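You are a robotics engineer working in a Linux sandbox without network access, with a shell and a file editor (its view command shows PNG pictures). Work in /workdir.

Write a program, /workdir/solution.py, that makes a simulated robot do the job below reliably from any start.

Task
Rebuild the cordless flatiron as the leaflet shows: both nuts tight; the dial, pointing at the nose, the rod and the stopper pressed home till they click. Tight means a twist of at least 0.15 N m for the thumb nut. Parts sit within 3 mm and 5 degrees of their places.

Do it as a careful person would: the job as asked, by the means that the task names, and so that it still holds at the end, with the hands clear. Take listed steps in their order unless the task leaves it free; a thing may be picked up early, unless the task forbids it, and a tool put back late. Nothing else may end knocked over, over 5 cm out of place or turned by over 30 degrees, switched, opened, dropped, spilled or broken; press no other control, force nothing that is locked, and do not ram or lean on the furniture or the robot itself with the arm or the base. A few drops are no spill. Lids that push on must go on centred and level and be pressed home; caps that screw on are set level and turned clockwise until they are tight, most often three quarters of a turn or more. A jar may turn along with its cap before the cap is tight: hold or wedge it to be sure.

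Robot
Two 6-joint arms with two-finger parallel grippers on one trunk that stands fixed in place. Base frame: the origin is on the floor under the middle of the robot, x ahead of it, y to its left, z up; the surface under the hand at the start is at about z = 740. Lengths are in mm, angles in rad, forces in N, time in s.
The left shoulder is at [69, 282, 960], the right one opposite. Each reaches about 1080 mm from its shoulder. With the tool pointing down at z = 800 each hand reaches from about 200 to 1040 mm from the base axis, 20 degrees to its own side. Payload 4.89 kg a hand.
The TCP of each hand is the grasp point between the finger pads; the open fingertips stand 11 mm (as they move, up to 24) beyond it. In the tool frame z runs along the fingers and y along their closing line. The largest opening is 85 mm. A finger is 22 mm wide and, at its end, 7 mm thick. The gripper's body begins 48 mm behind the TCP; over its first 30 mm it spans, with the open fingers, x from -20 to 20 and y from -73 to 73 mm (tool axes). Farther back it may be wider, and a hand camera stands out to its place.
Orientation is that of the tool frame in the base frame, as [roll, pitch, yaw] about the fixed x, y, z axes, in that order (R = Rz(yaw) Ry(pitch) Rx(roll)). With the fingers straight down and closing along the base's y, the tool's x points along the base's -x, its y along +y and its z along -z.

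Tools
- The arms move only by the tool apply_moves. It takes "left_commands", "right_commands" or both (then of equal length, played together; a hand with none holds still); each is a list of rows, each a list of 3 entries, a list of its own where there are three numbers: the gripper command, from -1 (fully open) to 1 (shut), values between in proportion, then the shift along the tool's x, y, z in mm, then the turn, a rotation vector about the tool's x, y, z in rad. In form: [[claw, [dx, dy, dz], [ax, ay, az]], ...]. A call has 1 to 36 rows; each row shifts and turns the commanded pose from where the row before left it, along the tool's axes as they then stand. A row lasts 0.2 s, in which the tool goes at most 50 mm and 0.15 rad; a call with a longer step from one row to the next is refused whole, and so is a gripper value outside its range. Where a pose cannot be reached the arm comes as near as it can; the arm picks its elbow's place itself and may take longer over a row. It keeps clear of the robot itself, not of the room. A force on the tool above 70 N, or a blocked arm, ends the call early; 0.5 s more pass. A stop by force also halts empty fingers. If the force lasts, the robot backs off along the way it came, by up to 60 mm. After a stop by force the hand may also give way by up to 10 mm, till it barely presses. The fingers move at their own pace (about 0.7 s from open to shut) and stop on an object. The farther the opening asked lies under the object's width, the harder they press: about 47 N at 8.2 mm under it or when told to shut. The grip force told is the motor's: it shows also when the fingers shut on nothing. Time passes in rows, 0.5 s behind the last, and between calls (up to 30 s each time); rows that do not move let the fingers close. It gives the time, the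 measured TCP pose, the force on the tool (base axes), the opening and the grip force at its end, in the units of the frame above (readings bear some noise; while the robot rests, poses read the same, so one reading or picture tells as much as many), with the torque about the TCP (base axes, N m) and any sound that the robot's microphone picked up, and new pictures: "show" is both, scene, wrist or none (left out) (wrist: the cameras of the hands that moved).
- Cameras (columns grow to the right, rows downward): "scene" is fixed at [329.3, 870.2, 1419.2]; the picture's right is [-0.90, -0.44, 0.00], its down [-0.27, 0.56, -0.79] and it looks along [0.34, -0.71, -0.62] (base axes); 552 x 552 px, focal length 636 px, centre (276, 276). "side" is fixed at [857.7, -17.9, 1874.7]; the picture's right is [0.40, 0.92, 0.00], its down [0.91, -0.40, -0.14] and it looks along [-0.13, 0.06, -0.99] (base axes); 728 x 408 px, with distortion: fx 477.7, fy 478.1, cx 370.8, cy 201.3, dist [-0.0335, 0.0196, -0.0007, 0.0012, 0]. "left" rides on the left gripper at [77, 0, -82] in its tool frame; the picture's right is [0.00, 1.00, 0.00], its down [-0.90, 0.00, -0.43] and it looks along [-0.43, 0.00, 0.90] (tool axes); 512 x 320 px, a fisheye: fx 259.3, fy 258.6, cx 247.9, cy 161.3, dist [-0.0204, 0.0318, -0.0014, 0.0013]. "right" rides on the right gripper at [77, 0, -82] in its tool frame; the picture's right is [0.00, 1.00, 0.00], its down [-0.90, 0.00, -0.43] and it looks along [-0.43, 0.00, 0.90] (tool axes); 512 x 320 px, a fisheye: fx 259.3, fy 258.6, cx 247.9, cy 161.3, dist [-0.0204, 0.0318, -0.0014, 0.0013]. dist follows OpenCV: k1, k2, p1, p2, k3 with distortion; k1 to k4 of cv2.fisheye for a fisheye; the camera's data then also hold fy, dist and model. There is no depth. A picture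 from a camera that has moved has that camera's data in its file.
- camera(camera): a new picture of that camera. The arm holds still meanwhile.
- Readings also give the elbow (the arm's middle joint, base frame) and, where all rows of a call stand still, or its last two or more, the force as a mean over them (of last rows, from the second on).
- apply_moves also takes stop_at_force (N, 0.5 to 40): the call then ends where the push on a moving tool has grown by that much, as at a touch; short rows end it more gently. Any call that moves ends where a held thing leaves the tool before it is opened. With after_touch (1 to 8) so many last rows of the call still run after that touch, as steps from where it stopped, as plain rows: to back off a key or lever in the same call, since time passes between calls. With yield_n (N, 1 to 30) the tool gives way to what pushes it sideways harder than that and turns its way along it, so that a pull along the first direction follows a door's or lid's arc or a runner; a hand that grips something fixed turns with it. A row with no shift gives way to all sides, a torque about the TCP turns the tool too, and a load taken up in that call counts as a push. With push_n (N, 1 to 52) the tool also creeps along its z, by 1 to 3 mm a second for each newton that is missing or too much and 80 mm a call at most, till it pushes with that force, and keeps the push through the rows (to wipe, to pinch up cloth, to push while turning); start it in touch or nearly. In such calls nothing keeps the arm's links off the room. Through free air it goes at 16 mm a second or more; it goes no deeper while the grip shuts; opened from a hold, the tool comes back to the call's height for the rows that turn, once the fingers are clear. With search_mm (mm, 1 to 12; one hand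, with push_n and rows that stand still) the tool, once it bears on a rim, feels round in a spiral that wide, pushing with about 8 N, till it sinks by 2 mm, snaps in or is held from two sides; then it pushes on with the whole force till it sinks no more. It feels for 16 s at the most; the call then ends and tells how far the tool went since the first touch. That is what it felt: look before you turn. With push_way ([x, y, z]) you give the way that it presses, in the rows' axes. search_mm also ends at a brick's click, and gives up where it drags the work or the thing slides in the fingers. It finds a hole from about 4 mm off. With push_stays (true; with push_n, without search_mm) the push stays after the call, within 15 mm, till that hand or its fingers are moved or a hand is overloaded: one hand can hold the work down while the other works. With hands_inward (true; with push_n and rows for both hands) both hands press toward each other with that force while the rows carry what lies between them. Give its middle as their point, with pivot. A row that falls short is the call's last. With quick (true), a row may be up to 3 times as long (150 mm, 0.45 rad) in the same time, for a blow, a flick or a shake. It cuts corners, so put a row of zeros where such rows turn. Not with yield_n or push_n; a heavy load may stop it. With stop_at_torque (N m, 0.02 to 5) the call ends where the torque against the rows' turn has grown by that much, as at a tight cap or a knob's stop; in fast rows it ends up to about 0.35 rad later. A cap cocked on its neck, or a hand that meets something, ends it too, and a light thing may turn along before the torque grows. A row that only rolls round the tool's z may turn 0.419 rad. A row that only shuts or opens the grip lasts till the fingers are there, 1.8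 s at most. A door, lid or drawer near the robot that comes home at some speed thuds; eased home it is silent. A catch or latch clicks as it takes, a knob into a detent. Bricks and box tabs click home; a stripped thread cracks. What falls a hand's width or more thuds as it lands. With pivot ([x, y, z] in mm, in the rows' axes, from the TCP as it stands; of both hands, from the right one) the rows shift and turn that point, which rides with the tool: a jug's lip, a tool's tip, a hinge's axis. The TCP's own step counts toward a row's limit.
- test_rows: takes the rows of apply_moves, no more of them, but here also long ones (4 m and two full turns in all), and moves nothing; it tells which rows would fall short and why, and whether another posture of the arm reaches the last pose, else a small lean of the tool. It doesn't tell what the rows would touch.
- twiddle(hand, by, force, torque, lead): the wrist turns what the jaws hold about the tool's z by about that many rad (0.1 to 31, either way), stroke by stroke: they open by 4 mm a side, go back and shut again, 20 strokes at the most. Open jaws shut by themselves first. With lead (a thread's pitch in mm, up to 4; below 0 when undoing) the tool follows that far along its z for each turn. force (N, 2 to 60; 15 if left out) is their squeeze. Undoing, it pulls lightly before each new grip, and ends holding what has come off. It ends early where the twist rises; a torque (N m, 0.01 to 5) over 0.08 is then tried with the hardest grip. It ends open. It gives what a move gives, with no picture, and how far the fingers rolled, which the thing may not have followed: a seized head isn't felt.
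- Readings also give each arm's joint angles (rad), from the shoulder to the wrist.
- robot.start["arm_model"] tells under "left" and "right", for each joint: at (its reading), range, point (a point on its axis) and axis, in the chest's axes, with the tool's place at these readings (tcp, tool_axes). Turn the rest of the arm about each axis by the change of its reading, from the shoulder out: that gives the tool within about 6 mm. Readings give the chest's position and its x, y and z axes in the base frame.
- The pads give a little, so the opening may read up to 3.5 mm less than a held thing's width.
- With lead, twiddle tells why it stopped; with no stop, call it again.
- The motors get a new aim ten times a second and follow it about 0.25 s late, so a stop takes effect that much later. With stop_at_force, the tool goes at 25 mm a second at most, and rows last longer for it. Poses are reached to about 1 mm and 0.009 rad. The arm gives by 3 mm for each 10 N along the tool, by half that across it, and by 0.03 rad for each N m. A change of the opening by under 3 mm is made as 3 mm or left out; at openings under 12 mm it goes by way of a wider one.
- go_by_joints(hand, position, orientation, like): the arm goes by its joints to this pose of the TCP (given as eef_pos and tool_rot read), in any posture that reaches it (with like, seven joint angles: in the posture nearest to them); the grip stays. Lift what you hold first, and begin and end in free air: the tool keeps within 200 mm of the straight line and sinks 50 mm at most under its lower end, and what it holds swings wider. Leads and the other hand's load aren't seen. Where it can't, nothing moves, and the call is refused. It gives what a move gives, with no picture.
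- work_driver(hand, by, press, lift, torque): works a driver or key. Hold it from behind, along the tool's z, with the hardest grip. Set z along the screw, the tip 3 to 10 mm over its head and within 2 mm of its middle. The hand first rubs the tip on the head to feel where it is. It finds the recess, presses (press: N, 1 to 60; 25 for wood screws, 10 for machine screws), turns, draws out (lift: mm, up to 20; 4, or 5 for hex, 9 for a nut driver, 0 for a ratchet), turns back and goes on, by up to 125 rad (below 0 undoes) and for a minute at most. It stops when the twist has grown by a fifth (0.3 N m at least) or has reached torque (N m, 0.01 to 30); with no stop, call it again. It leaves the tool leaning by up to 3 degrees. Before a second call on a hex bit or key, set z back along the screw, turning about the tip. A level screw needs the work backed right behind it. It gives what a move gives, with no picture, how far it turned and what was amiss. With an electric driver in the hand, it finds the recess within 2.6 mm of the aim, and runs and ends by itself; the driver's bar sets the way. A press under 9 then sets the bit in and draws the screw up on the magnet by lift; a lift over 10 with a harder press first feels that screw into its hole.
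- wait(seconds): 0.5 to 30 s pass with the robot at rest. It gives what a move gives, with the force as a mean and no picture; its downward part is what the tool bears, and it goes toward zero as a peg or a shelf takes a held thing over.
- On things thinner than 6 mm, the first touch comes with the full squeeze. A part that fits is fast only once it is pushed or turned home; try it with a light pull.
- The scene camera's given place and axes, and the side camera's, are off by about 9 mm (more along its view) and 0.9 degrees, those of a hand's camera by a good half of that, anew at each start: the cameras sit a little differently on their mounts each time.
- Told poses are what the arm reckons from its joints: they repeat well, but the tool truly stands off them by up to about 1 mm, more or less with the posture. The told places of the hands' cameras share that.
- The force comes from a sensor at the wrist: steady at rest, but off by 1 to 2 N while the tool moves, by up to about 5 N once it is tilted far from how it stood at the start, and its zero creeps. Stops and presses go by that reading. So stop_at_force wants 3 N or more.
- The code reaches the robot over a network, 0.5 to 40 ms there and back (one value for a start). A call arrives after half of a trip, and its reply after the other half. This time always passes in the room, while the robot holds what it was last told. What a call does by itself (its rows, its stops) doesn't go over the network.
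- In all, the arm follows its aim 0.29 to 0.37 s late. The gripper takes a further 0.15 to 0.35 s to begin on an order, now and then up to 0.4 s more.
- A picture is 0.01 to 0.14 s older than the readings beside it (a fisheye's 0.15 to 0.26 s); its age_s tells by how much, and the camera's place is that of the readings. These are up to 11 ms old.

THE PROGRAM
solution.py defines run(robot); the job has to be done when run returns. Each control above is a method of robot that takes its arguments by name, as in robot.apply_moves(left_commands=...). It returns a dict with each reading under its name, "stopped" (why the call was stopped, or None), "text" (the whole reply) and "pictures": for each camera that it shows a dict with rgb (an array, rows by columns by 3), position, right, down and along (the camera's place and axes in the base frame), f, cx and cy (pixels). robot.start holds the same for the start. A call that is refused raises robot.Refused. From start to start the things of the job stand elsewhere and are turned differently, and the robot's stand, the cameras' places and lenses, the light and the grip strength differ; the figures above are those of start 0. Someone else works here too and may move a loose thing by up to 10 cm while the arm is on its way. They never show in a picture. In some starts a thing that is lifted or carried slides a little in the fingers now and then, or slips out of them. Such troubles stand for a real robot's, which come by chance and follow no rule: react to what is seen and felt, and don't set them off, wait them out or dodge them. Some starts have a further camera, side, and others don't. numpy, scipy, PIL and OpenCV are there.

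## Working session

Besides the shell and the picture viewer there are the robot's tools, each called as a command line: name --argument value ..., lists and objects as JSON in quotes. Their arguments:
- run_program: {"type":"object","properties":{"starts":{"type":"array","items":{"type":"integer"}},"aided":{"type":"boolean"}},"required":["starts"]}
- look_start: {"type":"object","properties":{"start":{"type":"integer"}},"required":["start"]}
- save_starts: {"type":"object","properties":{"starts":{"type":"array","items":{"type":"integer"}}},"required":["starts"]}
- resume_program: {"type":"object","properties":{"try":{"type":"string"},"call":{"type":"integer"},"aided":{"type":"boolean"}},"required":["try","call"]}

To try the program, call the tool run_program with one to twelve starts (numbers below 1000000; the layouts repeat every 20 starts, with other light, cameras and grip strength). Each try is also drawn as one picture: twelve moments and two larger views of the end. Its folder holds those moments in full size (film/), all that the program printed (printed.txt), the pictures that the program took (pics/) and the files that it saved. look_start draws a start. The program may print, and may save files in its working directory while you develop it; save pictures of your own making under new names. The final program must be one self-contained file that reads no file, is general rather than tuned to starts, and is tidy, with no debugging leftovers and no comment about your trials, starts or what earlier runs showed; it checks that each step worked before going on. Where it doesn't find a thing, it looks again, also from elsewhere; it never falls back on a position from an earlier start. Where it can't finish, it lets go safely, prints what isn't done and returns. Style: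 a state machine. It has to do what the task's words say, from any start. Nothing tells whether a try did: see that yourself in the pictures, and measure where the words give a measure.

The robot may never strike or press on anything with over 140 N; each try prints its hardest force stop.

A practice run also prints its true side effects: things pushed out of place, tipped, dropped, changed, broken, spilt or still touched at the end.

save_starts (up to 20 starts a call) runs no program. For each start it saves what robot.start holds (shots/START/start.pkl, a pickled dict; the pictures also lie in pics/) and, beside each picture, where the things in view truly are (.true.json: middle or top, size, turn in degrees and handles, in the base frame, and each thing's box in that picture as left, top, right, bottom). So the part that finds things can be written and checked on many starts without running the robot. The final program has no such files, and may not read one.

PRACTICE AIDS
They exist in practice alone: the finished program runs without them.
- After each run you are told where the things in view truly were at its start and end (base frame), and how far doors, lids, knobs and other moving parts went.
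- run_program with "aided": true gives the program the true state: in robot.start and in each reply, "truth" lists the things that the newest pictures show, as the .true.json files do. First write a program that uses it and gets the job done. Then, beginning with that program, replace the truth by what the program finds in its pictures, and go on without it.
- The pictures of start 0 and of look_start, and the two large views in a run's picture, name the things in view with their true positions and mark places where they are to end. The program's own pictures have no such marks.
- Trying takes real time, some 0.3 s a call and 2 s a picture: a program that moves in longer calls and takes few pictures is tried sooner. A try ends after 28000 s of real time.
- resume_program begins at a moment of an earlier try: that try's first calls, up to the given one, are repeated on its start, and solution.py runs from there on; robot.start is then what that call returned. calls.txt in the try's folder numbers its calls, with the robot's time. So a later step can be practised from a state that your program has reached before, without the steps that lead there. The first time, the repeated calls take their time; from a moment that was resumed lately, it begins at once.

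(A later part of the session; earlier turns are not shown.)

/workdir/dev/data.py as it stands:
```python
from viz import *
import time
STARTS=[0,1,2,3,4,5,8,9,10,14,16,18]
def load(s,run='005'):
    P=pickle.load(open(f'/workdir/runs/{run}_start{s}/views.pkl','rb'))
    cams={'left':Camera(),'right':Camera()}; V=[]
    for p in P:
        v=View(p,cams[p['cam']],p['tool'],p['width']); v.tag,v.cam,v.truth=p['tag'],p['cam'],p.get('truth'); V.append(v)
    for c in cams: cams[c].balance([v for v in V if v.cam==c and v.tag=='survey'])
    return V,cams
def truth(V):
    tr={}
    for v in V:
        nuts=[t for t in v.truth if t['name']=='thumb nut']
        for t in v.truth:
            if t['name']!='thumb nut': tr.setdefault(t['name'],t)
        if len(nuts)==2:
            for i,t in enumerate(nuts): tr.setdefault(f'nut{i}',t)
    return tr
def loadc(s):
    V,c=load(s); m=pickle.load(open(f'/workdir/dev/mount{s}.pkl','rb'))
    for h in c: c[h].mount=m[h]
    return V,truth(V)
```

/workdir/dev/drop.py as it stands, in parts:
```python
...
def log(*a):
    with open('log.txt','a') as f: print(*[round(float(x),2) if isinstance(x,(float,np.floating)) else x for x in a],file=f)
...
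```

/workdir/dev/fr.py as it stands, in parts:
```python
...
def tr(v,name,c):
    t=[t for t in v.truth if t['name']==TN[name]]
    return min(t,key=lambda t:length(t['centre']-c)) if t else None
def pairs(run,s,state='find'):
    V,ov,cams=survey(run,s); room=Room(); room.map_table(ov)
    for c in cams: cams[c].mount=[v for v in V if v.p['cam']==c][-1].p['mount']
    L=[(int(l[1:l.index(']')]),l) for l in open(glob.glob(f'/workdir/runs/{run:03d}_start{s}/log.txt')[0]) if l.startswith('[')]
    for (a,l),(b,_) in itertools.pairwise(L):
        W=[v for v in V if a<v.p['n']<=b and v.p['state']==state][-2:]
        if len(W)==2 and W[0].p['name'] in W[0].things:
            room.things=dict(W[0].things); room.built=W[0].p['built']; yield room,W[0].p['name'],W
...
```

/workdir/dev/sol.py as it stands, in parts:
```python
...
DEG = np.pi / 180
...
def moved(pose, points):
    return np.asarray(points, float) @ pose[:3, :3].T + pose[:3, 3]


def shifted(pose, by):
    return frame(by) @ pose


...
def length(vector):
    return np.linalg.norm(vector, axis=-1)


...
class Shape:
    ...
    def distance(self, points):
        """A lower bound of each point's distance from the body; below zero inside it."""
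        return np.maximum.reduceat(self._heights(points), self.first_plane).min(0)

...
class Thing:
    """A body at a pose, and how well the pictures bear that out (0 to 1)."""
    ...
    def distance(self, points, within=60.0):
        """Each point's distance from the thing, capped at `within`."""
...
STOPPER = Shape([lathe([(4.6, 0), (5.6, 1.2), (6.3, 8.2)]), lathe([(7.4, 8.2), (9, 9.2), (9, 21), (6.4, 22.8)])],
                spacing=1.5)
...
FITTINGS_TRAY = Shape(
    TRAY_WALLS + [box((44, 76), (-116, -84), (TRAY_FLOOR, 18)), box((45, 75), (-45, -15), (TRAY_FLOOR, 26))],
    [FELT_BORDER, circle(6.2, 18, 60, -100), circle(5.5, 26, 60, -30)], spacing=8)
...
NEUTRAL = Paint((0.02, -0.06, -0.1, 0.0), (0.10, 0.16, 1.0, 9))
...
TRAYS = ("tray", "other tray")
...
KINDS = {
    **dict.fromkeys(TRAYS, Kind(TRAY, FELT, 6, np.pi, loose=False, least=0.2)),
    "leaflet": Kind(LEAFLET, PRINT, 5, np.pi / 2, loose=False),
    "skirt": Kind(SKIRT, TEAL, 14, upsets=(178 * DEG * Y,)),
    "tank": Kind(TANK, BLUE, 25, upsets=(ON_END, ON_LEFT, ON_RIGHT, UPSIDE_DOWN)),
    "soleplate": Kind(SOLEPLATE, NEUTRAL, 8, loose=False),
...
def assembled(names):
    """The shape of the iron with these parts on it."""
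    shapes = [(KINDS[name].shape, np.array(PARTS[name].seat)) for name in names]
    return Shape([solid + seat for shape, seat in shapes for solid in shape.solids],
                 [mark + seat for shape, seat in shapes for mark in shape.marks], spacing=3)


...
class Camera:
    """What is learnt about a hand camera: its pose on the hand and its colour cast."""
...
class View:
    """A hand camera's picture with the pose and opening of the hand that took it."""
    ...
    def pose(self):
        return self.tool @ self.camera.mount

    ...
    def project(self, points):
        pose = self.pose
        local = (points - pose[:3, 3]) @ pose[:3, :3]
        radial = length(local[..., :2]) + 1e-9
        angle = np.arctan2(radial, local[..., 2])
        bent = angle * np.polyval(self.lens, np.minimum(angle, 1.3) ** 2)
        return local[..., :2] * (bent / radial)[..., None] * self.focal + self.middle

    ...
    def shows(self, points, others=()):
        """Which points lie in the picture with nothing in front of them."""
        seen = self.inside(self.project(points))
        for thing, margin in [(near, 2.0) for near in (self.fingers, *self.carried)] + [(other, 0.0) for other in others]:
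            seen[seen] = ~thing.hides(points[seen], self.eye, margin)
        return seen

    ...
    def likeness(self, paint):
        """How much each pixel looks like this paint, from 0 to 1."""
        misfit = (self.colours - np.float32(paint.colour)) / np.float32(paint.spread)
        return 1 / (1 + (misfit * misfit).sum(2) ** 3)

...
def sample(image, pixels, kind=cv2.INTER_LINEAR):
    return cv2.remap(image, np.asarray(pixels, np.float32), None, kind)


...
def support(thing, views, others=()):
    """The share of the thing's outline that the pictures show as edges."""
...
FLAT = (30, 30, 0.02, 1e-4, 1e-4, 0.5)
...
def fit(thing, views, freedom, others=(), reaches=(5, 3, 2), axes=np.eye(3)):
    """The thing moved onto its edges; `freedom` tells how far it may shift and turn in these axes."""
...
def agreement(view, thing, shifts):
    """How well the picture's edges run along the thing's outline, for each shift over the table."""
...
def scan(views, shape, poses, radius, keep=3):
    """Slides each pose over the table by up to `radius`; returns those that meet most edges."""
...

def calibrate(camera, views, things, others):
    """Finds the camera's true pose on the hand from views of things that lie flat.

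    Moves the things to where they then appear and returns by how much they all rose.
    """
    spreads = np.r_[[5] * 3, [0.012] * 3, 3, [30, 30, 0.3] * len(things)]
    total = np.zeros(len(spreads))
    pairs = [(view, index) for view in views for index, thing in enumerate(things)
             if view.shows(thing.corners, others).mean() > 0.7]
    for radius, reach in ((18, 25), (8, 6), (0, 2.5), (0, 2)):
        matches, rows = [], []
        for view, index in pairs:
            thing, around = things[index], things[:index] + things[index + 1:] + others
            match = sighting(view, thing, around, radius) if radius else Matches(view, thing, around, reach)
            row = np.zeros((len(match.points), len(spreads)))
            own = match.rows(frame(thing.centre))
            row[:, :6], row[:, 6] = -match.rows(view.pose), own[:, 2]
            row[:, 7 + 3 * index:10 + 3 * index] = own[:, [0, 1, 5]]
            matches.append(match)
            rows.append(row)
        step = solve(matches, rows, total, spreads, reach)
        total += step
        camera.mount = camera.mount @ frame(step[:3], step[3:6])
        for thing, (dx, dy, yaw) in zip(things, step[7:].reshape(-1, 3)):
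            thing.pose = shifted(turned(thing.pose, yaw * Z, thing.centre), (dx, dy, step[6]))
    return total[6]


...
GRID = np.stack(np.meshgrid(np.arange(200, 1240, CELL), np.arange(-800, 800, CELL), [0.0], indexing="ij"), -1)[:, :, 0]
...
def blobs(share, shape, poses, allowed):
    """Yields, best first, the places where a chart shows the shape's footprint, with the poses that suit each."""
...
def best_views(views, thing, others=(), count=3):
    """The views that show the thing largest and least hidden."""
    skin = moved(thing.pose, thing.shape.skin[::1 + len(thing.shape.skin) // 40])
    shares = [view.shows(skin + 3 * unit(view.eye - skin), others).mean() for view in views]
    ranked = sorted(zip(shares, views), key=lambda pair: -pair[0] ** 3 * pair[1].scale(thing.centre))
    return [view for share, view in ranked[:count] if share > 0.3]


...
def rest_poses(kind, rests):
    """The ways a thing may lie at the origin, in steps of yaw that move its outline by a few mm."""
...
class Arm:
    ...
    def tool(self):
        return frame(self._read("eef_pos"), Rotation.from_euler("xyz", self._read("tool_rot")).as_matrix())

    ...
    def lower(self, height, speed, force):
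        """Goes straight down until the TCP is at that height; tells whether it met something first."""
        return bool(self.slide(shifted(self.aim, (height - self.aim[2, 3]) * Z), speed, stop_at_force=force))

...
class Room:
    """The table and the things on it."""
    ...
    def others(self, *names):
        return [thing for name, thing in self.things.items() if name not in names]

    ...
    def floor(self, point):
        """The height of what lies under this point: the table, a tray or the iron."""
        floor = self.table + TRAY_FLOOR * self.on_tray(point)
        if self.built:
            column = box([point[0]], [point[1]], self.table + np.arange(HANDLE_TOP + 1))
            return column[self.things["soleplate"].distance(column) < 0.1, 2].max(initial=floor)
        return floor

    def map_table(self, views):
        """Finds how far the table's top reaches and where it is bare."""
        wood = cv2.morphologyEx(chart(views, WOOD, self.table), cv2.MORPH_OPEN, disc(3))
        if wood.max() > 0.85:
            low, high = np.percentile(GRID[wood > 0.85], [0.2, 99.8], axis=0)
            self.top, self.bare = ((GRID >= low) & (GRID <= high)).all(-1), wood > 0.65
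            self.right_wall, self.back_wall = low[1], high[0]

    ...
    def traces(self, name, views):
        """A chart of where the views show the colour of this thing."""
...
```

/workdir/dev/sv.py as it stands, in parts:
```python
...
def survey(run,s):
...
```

View /workdir/m.png

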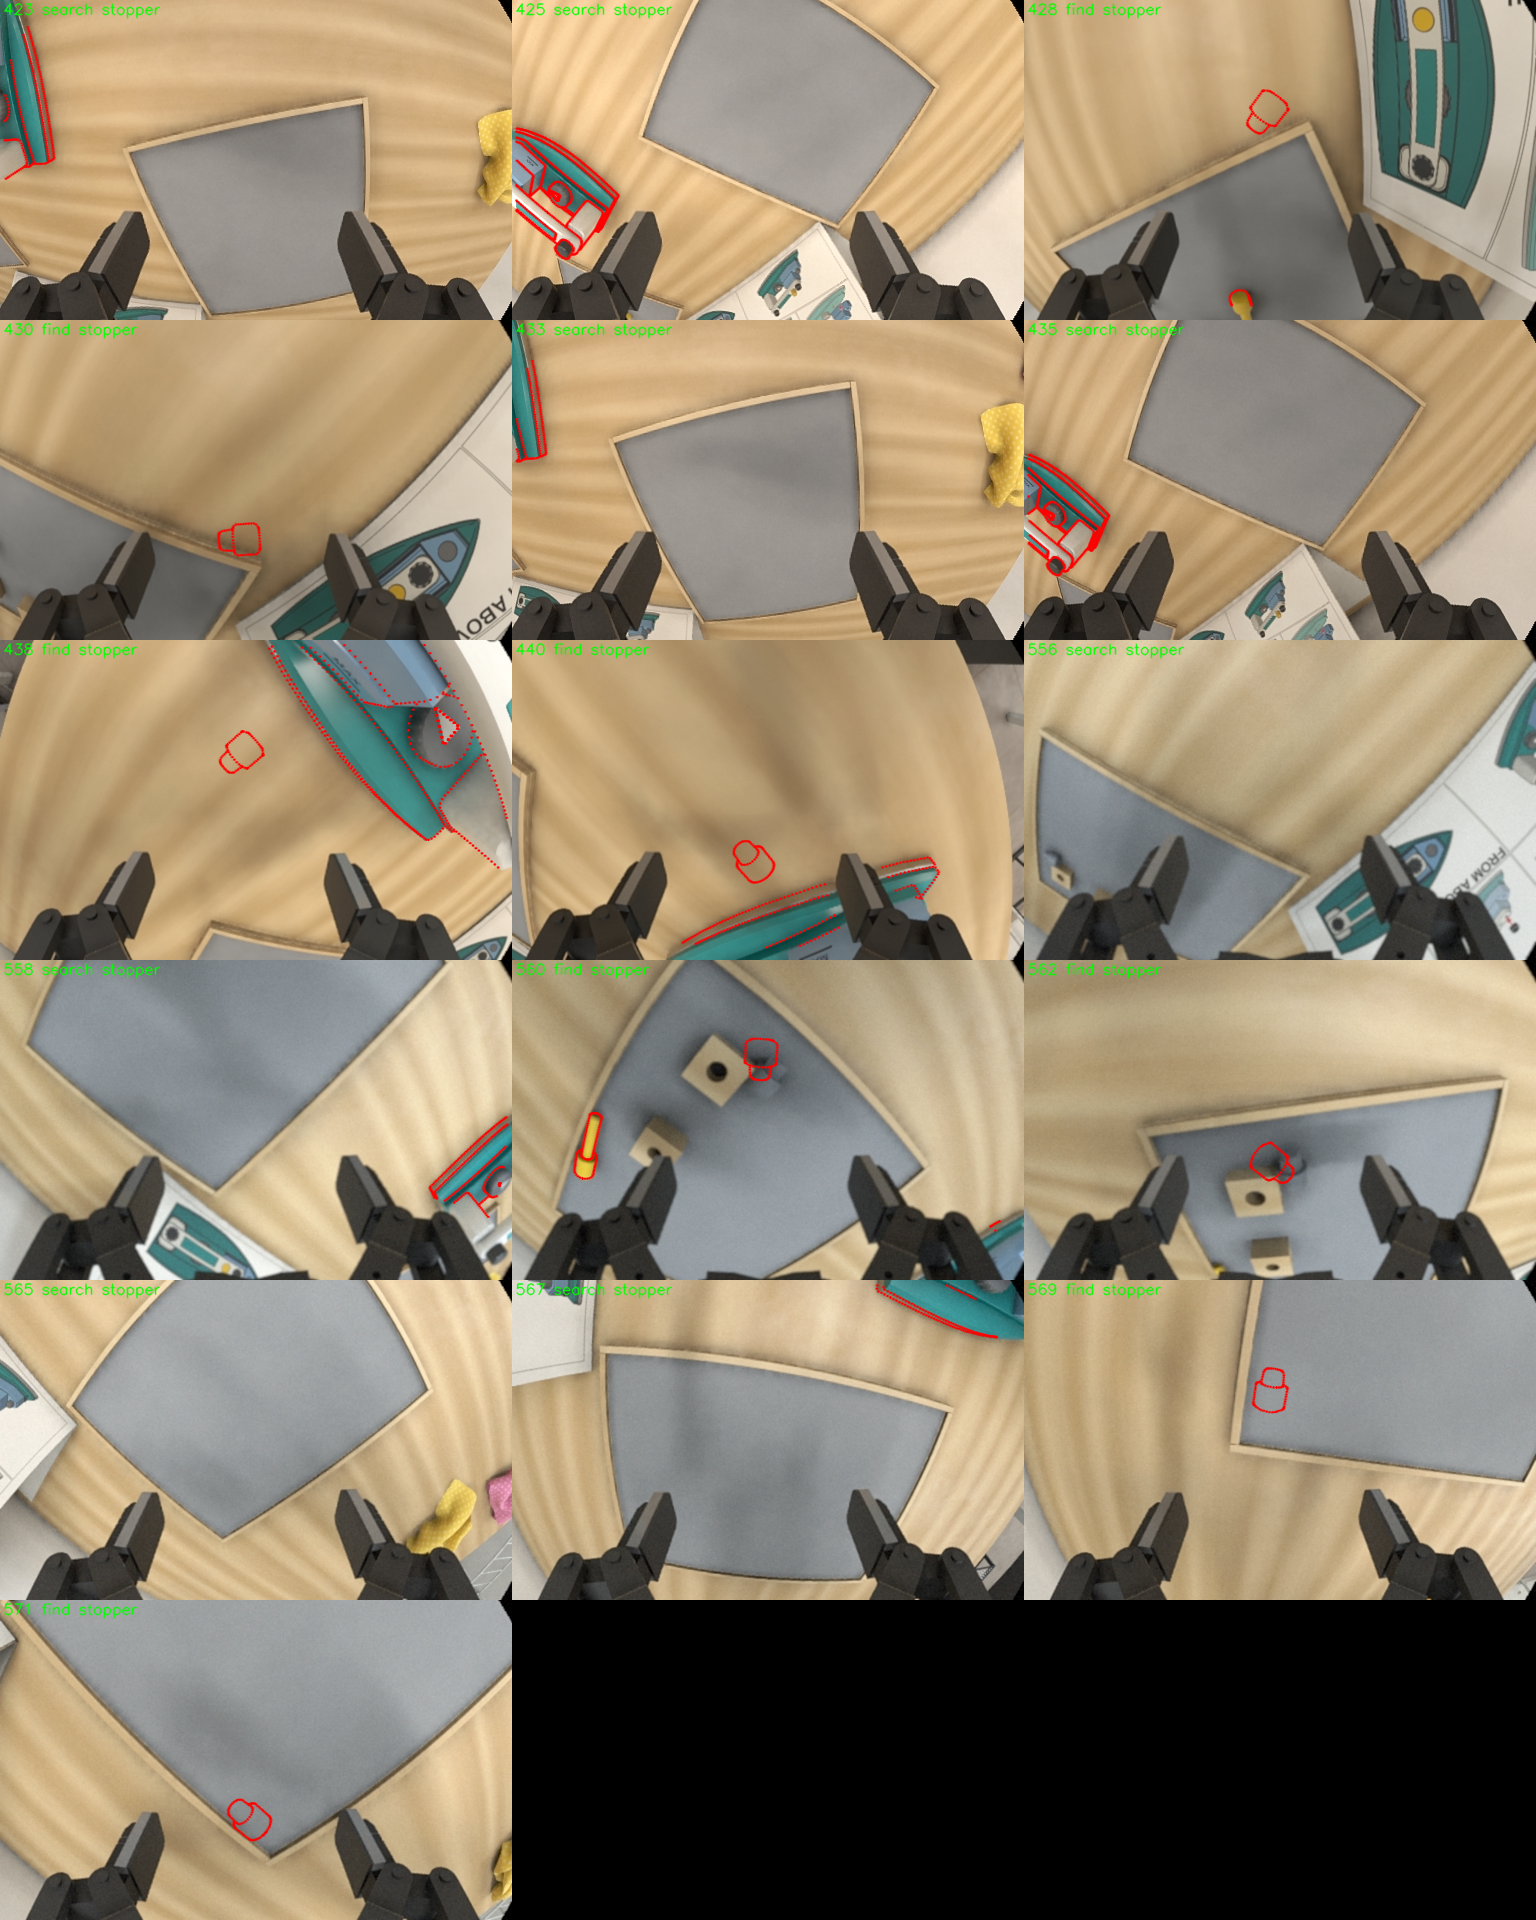

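```bash
cd /workdir/dev; export OMP_NUM_THREADS=1 OPENBLAS_NUM_THREADS=1; cat sv.py | head -20; cat > mk.py <<'E'
# builds a compact data set of find/search/calibrate view groups: mk.py run s1,s2,...
from fr import *
import os
os.makedirs('ds',exist_ok=True); run=int(sys.argv[1])
for s in map(int,sys.argv[2].split(',')):
    V,ov,cams=survey(run,s); room=Room(); room.map_table(ov); G=[]; count={}
    for c in cams: cams[c].mount=[v for v in V if v.p['cam']==c][-1].p['mount']
    L=[(int(l[1:l.index(']')]),l) for l in open(glob.glob(f'/workdir/runs/{run:03d}_start{s}/log.txt')[0]) if l.startswith('[')]
    for (a,l),(b,_) in itertools.pairwise(L):
        st=l.split()[3].lower()
        if st not in('find','search','calibrate','check'): continue
        W=[v for v in V if a<v.p['n']<=b]
        if not W: continue
        name=W[0].p['name']; key=(name,st,tuple(np.round(W[0].tool[:2,3]/25))); count[key]=count.get(key,0)+1
        if count[key]>2: continue
        nxt=[v for v in V if v.p['n']>b]
        things=nxt[0].p['things'] if st=='calibrate' and nxt else W[-1].p['things']
        G.append(dict(state=st,name=name,n=b,things=things,built=W[0].p['built'],views=[{**{k:v.p[k] for k in('f','fy','cx','cy','dist','tool','width','truth','cam','n','state','name')},'rgb':cv2.imencode('.png',v.rgb)[1]} for v in W]))
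    pickle.dump(dict(top=room.top,bare=room.bare,walls=(room.right_wall,room.back_wall),cams={c:(cams[c].mount,cams[c].cast) for c in cams},groups=G),open(f'ds/{run}_{s}.pkl','wb'))
E
cat > ds.py <<'E'
from fr import *
def groups(pattern,want=lambda g:True,part=None):
    for i,f in enumerate(sorted(sum((glob.glob(f'/workdir/dev/ds/{p}.pkl') for p in pattern.split(',')),[]))):
        if part is not None and i%2!=part: continue
        D=pickle.load(open(f,'rb')); cams={}
        for c,(m,k) in D['cams'].items(): cams[c]=Camera(); cams[c].mount,cams[c].cast=m,k
        for g in D['groups']:
            if not want(g): continue
            room=Room(); room.top,room.bare=D['top'],D['bare'].copy(); room.right_wall,room.back_wall=D['walls']; room.built=g['built']
            room.things={n:Thing(FITTINGS_TRAY if ft else assembled(g['built']) if n=='soleplate' and g['built'] else KINDS[n].shape,T,sc) for n,(T,sc,ft) in g['things'].items() if n in KINDS}
            W=[]
            for p in g['views']:
                p=dict(p,rgb=cv2.imdecode(p['rgb'],-1)); v=View(p,cams[p['cam']],p['tool'],p['width']); v.p=p; v.truth=p['truth'] or []; W.append(v)
            yield f.split('/')[-1][:-4]+f":{g['n']}",g,room,W
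def truth(W,name,c):
    t=[t for t in (tr(v,name,c) for v in W) if t]
    return min(t,key=lambda t:length(t['centre']-c)) if t else None
E
(python mk.py 9 100,103,104,105,106,107,108,109,112,113; python mk.py 10 101,104,109,111,202,210,214,215) & (python mk.py 10 216,217,218,219; python mk.py 11 300,301,302,303,304,305,306,307,308,309,310,311); wait; du -sh ds
```

```text
from rv import *
import data
ALL=[(5,s) for s in data.STARTS]+[(8,7)]+[(9,s) for s in (100,101,103,104,105,106,107,108,109,111,112,113)]
for d in sorted(glob.glob('/workdir/runs/*/views.pkl')):
    r,s=d.split('/')[-2].split('_start')
    if int(r)>9 and int(s) not in [a[1] for a in ALL]: ALL.append((int(r),int(s)))
def survey(run,s):
    cams={c:Camera() for c in('left','right')}
    if run==5:
        V=[View(p,cams[p['cam']],p['tool'],p['width']) for p in pickle.load(open(f'/workdir/runs/005_start{s}/views.pkl','rb'))]
        for v,p in zip(V,pickle.load(open(f'/workdir/runs/005_start{s}/views.pkl','rb'))): v.p=p; p['state']=p['tag']
    else: V=list(runviews(run,s).values())
    for v in V: v.camera=cams[v.p['cam']]; v.truth=v.p.get('truth') or []
    ov=[v for v in V if v.p['state']=='survey'][:10]
    for c in cams: cams[c].balance([v for v in ov if v.p['cam']==c],box(range(420, 580, 5), range(-400, 400, 5), [740]))
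    return V,ov,cams
if __name__=='__main__':
    ims=[]
    for run,s in ALL[int(sys.argv[1]):]:
        V,ov,cams=survey(run,s); r=Room(); r.map_table(ov); print(s,cams['left'].cast,cams['right'].cast,r.right_wall,r.back_wall)
701M	ds
```

```bash
cd /workdir/dev; export OMP_NUM_THREADS=1 OPENBLAS_NUM_THREADS=1; cat > c1.py <<'E'
from ds import *
name='stopper'; out=[]
for tag,g,room,W in groups('*',lambda g:g['state']=='calibrate' or (g['name']==name and g['state']!='check'),int(sys.argv[1])):
    kind=KINDS[name]; W=W[-6:]
    near=room.things[name].centre if g['state']=='find' and name in room.things else None
    poses,known=rest_poses(kind,kind.rests),room.others(name,*TRAYS)
    allowed=room.top&(near is None or length((GRID-near)[...,:2])<130)
    places=list(itertools.islice(blobs(room.traces(name,W),kind.shape,poses,allowed),6))
    for rank,(place,strength,suited) in enumerate(places):
        suited=[shifted(p,place+room.floor(place)*Z) for p in suited]
        chosen=best_views(W,Thing(kind.shape,suited[0]),known)
        for guess in scan(chosen,kind.shape,suited,13,5) if chosen else []:
            t=fit(guess,chosen,FLAT,known); T=truth(W,name,t.centre)
            out.append(dict(tag=tag,state=g['state'],rank=rank,strength=strength,pose=t.pose,score=t.score,scan=guess.score,chosen=[W.index(v) for v in chosen],err=length(t.centre-T['centre']) if T else 999,tilt=abs(np.arccos(np.clip(t.pose[2,2],-1,1))/DEG-T['tilt']) if T else 99,true=T and T['centre']))
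pickle.dump(out,open(f'c1_{sys.argv[1]}.pkl','wb'))
E
time (python c1.py 0 & python c1.py 1; wait); cat > c2.py <<'E'
from ds import *
import collections
name='stopper'; C=collections.defaultdict(list)
for c in pickle.load(open(f'c1_{sys.argv[1]}.pkl','rb')): C[c['tag']].append(c)
for tag,g,room,W in groups('*',lambda g:g['state']=='calibrate' or (g['name']==name and g['state']!='check'),int(sys.argv[1])):
    W=W[-6:]; others=room.others(name); LK=[v.likeness(NEUTRAL) for v in W]
    for c in C[tag]:
        t=Thing(STOPPER,c['pose']); ch=[W[i] for i in c['chosen']]
        skin=moved(t.pose,t.shape.skin); c['pen']=min(o.distance(skin).min() for o in others)
        core=t.centre+.6*(skin-t.centre); sh=[];vis=[];ag=[];lum=[]
        for i in c['chosen']:
            v=W[i]; ok=v.shows(core,others); vis.append(ok.mean())
            if ok.sum()>3:
                px=v.project(core[ok])[None]; sh.append(sample(LK[i],px).mean()); lum.append(sample(v.colours,px)[0].mean(0))
            ag.append(agreement(v,t,np.zeros((1,3)))[0])
        c.update(share=np.mean(sh) if sh else 0,mins=min(sh,default=0),vis=np.mean(vis),ag=np.mean(ag),agmin=min(ag),col=np.mean(lum,0) if lum else np.zeros(4),sup=support(t,ch,others))
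pickle.dump(C,open(f'c2_{sys.argv[1]}.pkl','wb'))
E
time (python c2.py 0 & python c2.py 1; wait)
```

```text
real	2m18.786s
user	4m7.294s
sys	0m1.020s

real	0m42.770s
user	1m17.738s
sys	0m0.809s
```

```bash
cd /workdir/dev; cat > c3.py <<'E'
import pickle,numpy as np
np.set_printoptions(precision=2,suppress=True,linewidth=170)
C={**pickle.load(open('c2_0.pkl','rb')),**pickle.load(open('c2_1.pkl','rb'))}
for st in('calibrate','search','find'):
    T=[];F=[]
    for tag,cs in C.items():
        if not cs or cs[0]['state']!=st: continue
        t=[c for c in cs if c['err']<5 and c['tilt']<20]
        if t: T.append(max(t,key=lambda c:c['score']))
        for r in range(6):
            f=[c for c in cs if c['err']>25 and c['rank']==r]
            if f: F.append(max(f,key=lambda c:c['score']))
    print(st,len(T),len(F))
    for k in('score','sup','strength','scan','ag','agmin','share','mins','vis','pen'):
        print(f'  {k:9}T',np.percentile([c[k] for c in T],[0,3,10,50]),' F',np.percentile([c[k] for c in F],[25,50,90,97,100]))
    print('  col',np.percentile([c['col'] for c in T],[0,50,100],axis=0).T.round(2).tolist())
    S=[c for c in F if c['share']>.75 and c['pen']>-4 and c['vis']>.5]; print('  survivors',len(S))
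    for c in sorted(S,key=lambda c:-c['ag'])[:7]: print('    ',c['tag'],c['pose'][:3,3].round(),{k:round(float(c[k]),2) for k in('score','strength','ag','agmin','share','vis','pen')},len(c['chosen']),c['col'])
    for c in sorted(T,key=lambda c:c['ag'])[:4]: print('   T',c['tag'],{k:round(float(c[k]),2) for k in('score','strength','ag','agmin','share','vis','pen')},len(c['chosen']))
E
python c3.py
```

```text
calibrate 34 333
  score    T [0.22 0.26 0.3  0.45]  F [0.14 0.19 0.37 0.46 0.57]
  sup      T [0.21 0.26 0.31 0.45]  F [0.13 0.19 0.37 0.47 0.6 ]
  strength T [0.14 0.19 0.26 0.7 ]  F [0.21 0.29 0.59 0.72 0.8 ]
  scan     T [0.15 0.15 0.16 0.24]  F [0.09 0.12 0.18 0.22 0.42]
  ag       T [0.16 0.17 0.19 0.3 ]  F [0.09 0.11 0.18 0.25 0.47]
  agmin    T [0.04 0.06 0.09 0.27]  F [0.04 0.07 0.16 0.23 0.4 ]
  share    T [0.85 0.86 0.88 0.93]  F [0.  0.9 1.  1.  1. ]
  mins     T [0.7  0.77 0.8  0.88]  F [0.   0.84 0.99 1.   1.  ]
  vis      T [0.99 1.   1.   1.  ]  F [0.59 1.   1.   1.   1.  ]
  pen      T [-0.93 -0.81 -0.67  0.04]  F [-4.57 -0.03  0.07 60.   60.  ]
  col [[-0.01, 0.0, 0.02], [-0.06, -0.04, -0.02], [-0.72, -0.57, -0.38], [-0.22, -0.07, 0.07]]
  survivors 180
     10_219:47 [811. 461. 756.] {'score': 0.21, 'strength': 0.8, 'ag': 0.23, 'agmin': 0.23, 'share': 0.84, 'vis': 1.0, 'pen': -0.0} 1 [-0.   -0.05 -0.81 -0.33]
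     10_214:47 [ 888. -194.  756.] {'score': 0.45, 'strength': 0.19, 'ag': 0.23, 'agmin': 0.23, 'share': 0.84, 'vis': 0.94, 'pen': -2.79} 1 [ 0.05 -0.11 -0.37 -0.05]
     10_111:47 [669. 440. 746.] {'score': 0.3, 'strength': 0.65, 'ag': 0.23, 'agmin': 0.12, 'share': 1.0, 'vis': 1.0, 'pen': 0.03} 3 [ 0.02 -0.07  0.1   0.33]
     10_111:47 [733. 423. 746.] {'score': 0.29, 'strength': 0.69, 'ag': 0.21, 'agmin': 0.21, 'share': 0.98, 'vis': 0.68, 'pen': 0.03} 1 [ 0.01 -0.05  0.41  0.63]
     9_113:47 [705. 458. 746.] {'score': 0.19, 'strength': 0.35, 'ag': 0.2, 'agmin': 0.15, 'share': 0.9, 'vis': 1.0, 'pen': 0.05} 2 [-0.   -0.02 -0.63 -0.16]
     11_302:47 [591. 297. 756.] {'score': 0.16, 'strength': 0.37, 'ag': 0.18, 'agmin': 0.1, 'share': 0.84, 'vis': 1.0, 'pen': 0.01} 3 [-0.02 -0.02 -0.66 -0.24]
     11_301:34 [ 761. -371.  756.] {'score': 0.15, 'strength': 0.33, 'ag': 0.18, 'agmin': 0.16, 'share': 0.8, 'vis': 1.0, 'pen': -1.54} 3 [ 0.02 -0.07 -0.84 -0.3 ]
   T 9_105:34 {'score': 0.22, 'strength': 0.67, 'ag': 0.16, 'agmin': 0.1, 'share': 0.93, 'vis': 1.0, 'pen': 0.04} 3
   T 11_305:34 {'score': 0.31, 'strength': 0.25, 'ag': 0.17, 'agmin': 0.04, 'share': 0.93, 'vis': 1.0, 'pen': -0.93} 3
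   T 10_202:34 {'score': 0.3, 'strength': 0.8, 'ag': 0.18, 'agmin': 0.1, 'share': 0.87, 'vis': 1.0, 'pen': 0.05} 3
   T 11_309:34 {'score': 0.37, 'strength': 0.8, 'ag': 0.19, 'agmin': 0.09, 'share': 0.9, 'vis': 1.0, 'pen': -0.81} 3
search 5 43
  score    T [0.33 0.34 0.34 0.37]  F [0.12 0.18 0.35 0.41 0.43]
  sup      T [0.33 0.34 0.34 0.37]  F [0.12 0.17 0.35 0.41 0.43]
  strength T [0.32 0.34 0.4  0.62]  F [0.24 0.33 0.49 0.66 0.86]
  scan     T [0.24 0.25 0.25 0.27]  F [0.1  0.12 0.19 0.25 0.25]
  ag       T [0.24 0.24 0.25 0.27]  F [0.08 0.11 0.19 0.21 0.27]
  agmin    T [0.22 0.22 0.22 0.26]  F [0.06 0.09 0.17 0.21 0.27]
  share    T [0.88 0.88 0.89 0.97]  F [0.95 1.   1.   1.   1.  ]
  mins     T [0.84 0.84 0.84 0.94]  F [0.92 1.   1.   1.   1.  ]
  vis      T [1. 1. 1. 1.]  F [1. 1. 1. 1. 1.]
  pen      T [-2.18 -1.91 -1.27  0.09]  F [-0.09  0.01  0.09  6.21 35.79]
  col [[-0.0, 0.01, 0.04], [-0.08, -0.04, -0.02], [-0.6, -0.51, -0.38], [-0.25, -0.06, -0.05]]
  survivors 36
     11_305:567 [910. 358. 756.] {'score': 0.35, 'strength': 0.1, 'ag': 0.21, 'agmin': 0.21, 'share': 0.98, 'vis': 1.0, 'pen': 0.05} 1 [ 0.01 -0.07 -0.39 -0.03]
     11_308:435 [678. 395. 756.] {'score': 0.31, 'strength': 0.35, 'ag': 0.19, 'agmin': 0.19, 'share': 1.0, 'vis': 1.0, 'pen': 0.07} 1 [ 0.01 -0.04 -0.32  0.01]
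     11_305:567 [887. 351. 756.] {'score': 0.33, 'strength': 0.15, 'ag': 0.18, 'agmin': 0.18, 'share': 0.98, 'vis': 1.0, 'pen': 0.05} 1 [ 0.01 -0.07 -0.38 -0.02]
     11_305:594 [ 641. -277.  746.] {'score': 0.28, 'strength': 0.55, 'ag': 0.17, 'agmin': 0.17, 'share': 1.0, 'vis': 1.0, 'pen': 0.01} 1 [ 0.01 -0.06 -0.2   0.06]
     10_109:457 [ 544. -380.  746.] {'score': 0.17, 'strength': 0.27, 'ag': 0.17, 'agmin': 0.15, 'share': 1.0, 'vis': 1.0, 'pen': -0.09} 2 [ 0.01 -0.06 -0.41  0.01]
     11_308:425 [680. 379. 746.] {'score': 0.25, 'strength': 0.46, 'ag': 0.17, 'agmin': 0.17, 'share': 1.0, 'vis': 1.0, 'pen': 0.07} 1 [ 0.02 -0.03 -0.33  0.03]
     11_308:503 [ 667. -255.  756.] {'score': 0.28, 'strength': 0.49, 'ag': 0.15, 'agmin': 0.15, 'share': 1.0, 'vis': 1.0, 'pen': -0.49} 2 [ 0.02 -0.06 -0.36 -0.01]
   T 10_109:457 {'score': 0.35, 'strength': 0.64, 'ag': 0.24, 'agmin': 0.22, 'share': 0.97, 'vis': 1.0, 'pen': -2.18} 2
   T 11_308:503 {'score': 0.37, 'strength': 0.32, 'ag': 0.25, 'agmin': 0.22, 'share': 0.98, 'vis': 1.0, 'pen': 0.09} 2
   T 11_308:522 {'score': 0.33, 'strength': 0.7, 'ag': 0.27, 'agmin': 0.26, 'share': 0.9, 'vis': 1.0, 'pen': 0.08} 2
   T 10_111:396 {'score': 0.57, 'strength': 0.62, 'ag': 0.4, 'agmin': 0.39, 'share': 0.99, 'vis': 1.0, 'pen': 5.99} 2
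find 83 360
  score    T [0.21 0.24 0.27 0.57]  F [0.15 0.19 0.31 0.42 0.62]
  sup      T [0.21 0.23 0.27 0.57]  F [0.14 0.18 0.29 0.42 0.62]
  strength T [0.15 0.19 0.32 0.55]  F [0.18 0.35 0.65 0.81 0.92]
  scan     T [0.17 0.2  0.23 0.37]  F [0.11 0.14 0.2  0.23 0.31]
  ag       T [0.17 0.21 0.23 0.47]  F [0.1  0.13 0.2  0.24 0.31]
  agmin    T [0.09 0.13 0.19 0.42]  F [0.08 0.11 0.19 0.23 0.31]
  share    T [0.67 0.7  0.75 0.86]  F [0.81 0.98 1.   1.   1.  ]
  mins     T [0.43 0.52 0.56 0.78]  F [0.72 0.97 1.   1.   1.  ]
  vis      T [0.61 0.99 1.   1.  ]  F [0.9 1.  1.  1.  1. ]
  pen      T [-2.12 -1.52 -0.09  0.08]  F [-0.99 -0.04  0.06  0.08  5.27]
  col [[-0.01, 0.01, 0.04], [-0.07, -0.05, -0.02], [-0.93, -0.66, -0.37], [-0.49, -0.18, 0.07]]
  survivors 265
     11_302:612 [ 546. -465.  746.] {'score': 0.24, 'strength': 0.33, 'ag': 0.22, 'agmin': 0.22, 'share': 0.91, 'vis': 1.0, 'pen': -0.36} 1 [ 0.03 -0.07 -0.66 -0.21]
     10_109:444 [ 659. -440.  756.] {'score': 0.16, 'strength': 0.73, 'ag': 0.21, 'agmin': 0.17, 'share': 0.95, 'vis': 0.92, 'pen': -0.09} 2 [ 0.02 -0.06 -0.57 -0.11]
     10_111:400 [ 616. -359.  756.] {'score': 0.19, 'strength': 0.47, 'ag': 0.21, 'agmin': 0.21, 'share': 0.86, 'vis': 0.92, 'pen': -0.91} 2 [ 0.04 -0.1  -0.56 -0.28]
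     11_308:485 [ 668. -246.  756.] {'score': 0.31, 'strength': 0.35, 'ag': 0.21, 'agmin': 0.21, 'share': 1.0, 'vis': 1.0, 'pen': 0.09} 1 [ 0.02 -0.05 -0.22  0.  ]
     11_302:652 [ 467. -278.  756.] {'score': 0.24, 'strength': 0.48, 'ag': 0.21, 'agmin': 0.21, 'share': 0.99, 'vis': 1.0, 'pen': 0.07} 1 [ 0.02 -0.04 -0.46 -0.04]
     10_109:453 [ 686. -445.  756.] {'score': 0.22, 'strength': 0.79, 'ag': 0.21, 'agmin': 0.21, 'share': 0.99, 'vis': 0.95, 'pen': -0.09} 2 [ 0.02 -0.06 -0.49  0.01]
     10_215:466 [ 618. -247.  756.] {'score': 0.35, 'strength': 0.44, 'ag': 0.2, 'agmin': 0.2, 'share': 0.91, 'vis': 0.98, 'pen': -2.2} 1 [ 0.03 -0.07 -0.36 -0.02]
   T 10_109:461 {'score': 0.26, 'strength': 0.56, 'ag': 0.17, 'agmin': 0.13, 'share': 0.84, 'vis': 1.0, 'pen': -1.15} 2
   T 11_305:609 {'score': 0.24, 'strength': 0.32, 'ag': 0.19, 'agmin': 0.13, 'share': 0.7, 'vis': 1.0, 'pen': 0.01} 2
   T 10_109:410 {'score': 0.25, 'strength': 0.54, 'ag': 0.21, 'agmin': 0.13, 'share': 0.87, 'vis': 1.0, 'pen': -0.09} 2
   T 11_309:707 {'score': 0.23, 'strength': 0.34, 'ag': 0.21, 'agmin': 0.19, 'share': 0.82, 'vis': 1.0, 'pen': 0.03} 2
```

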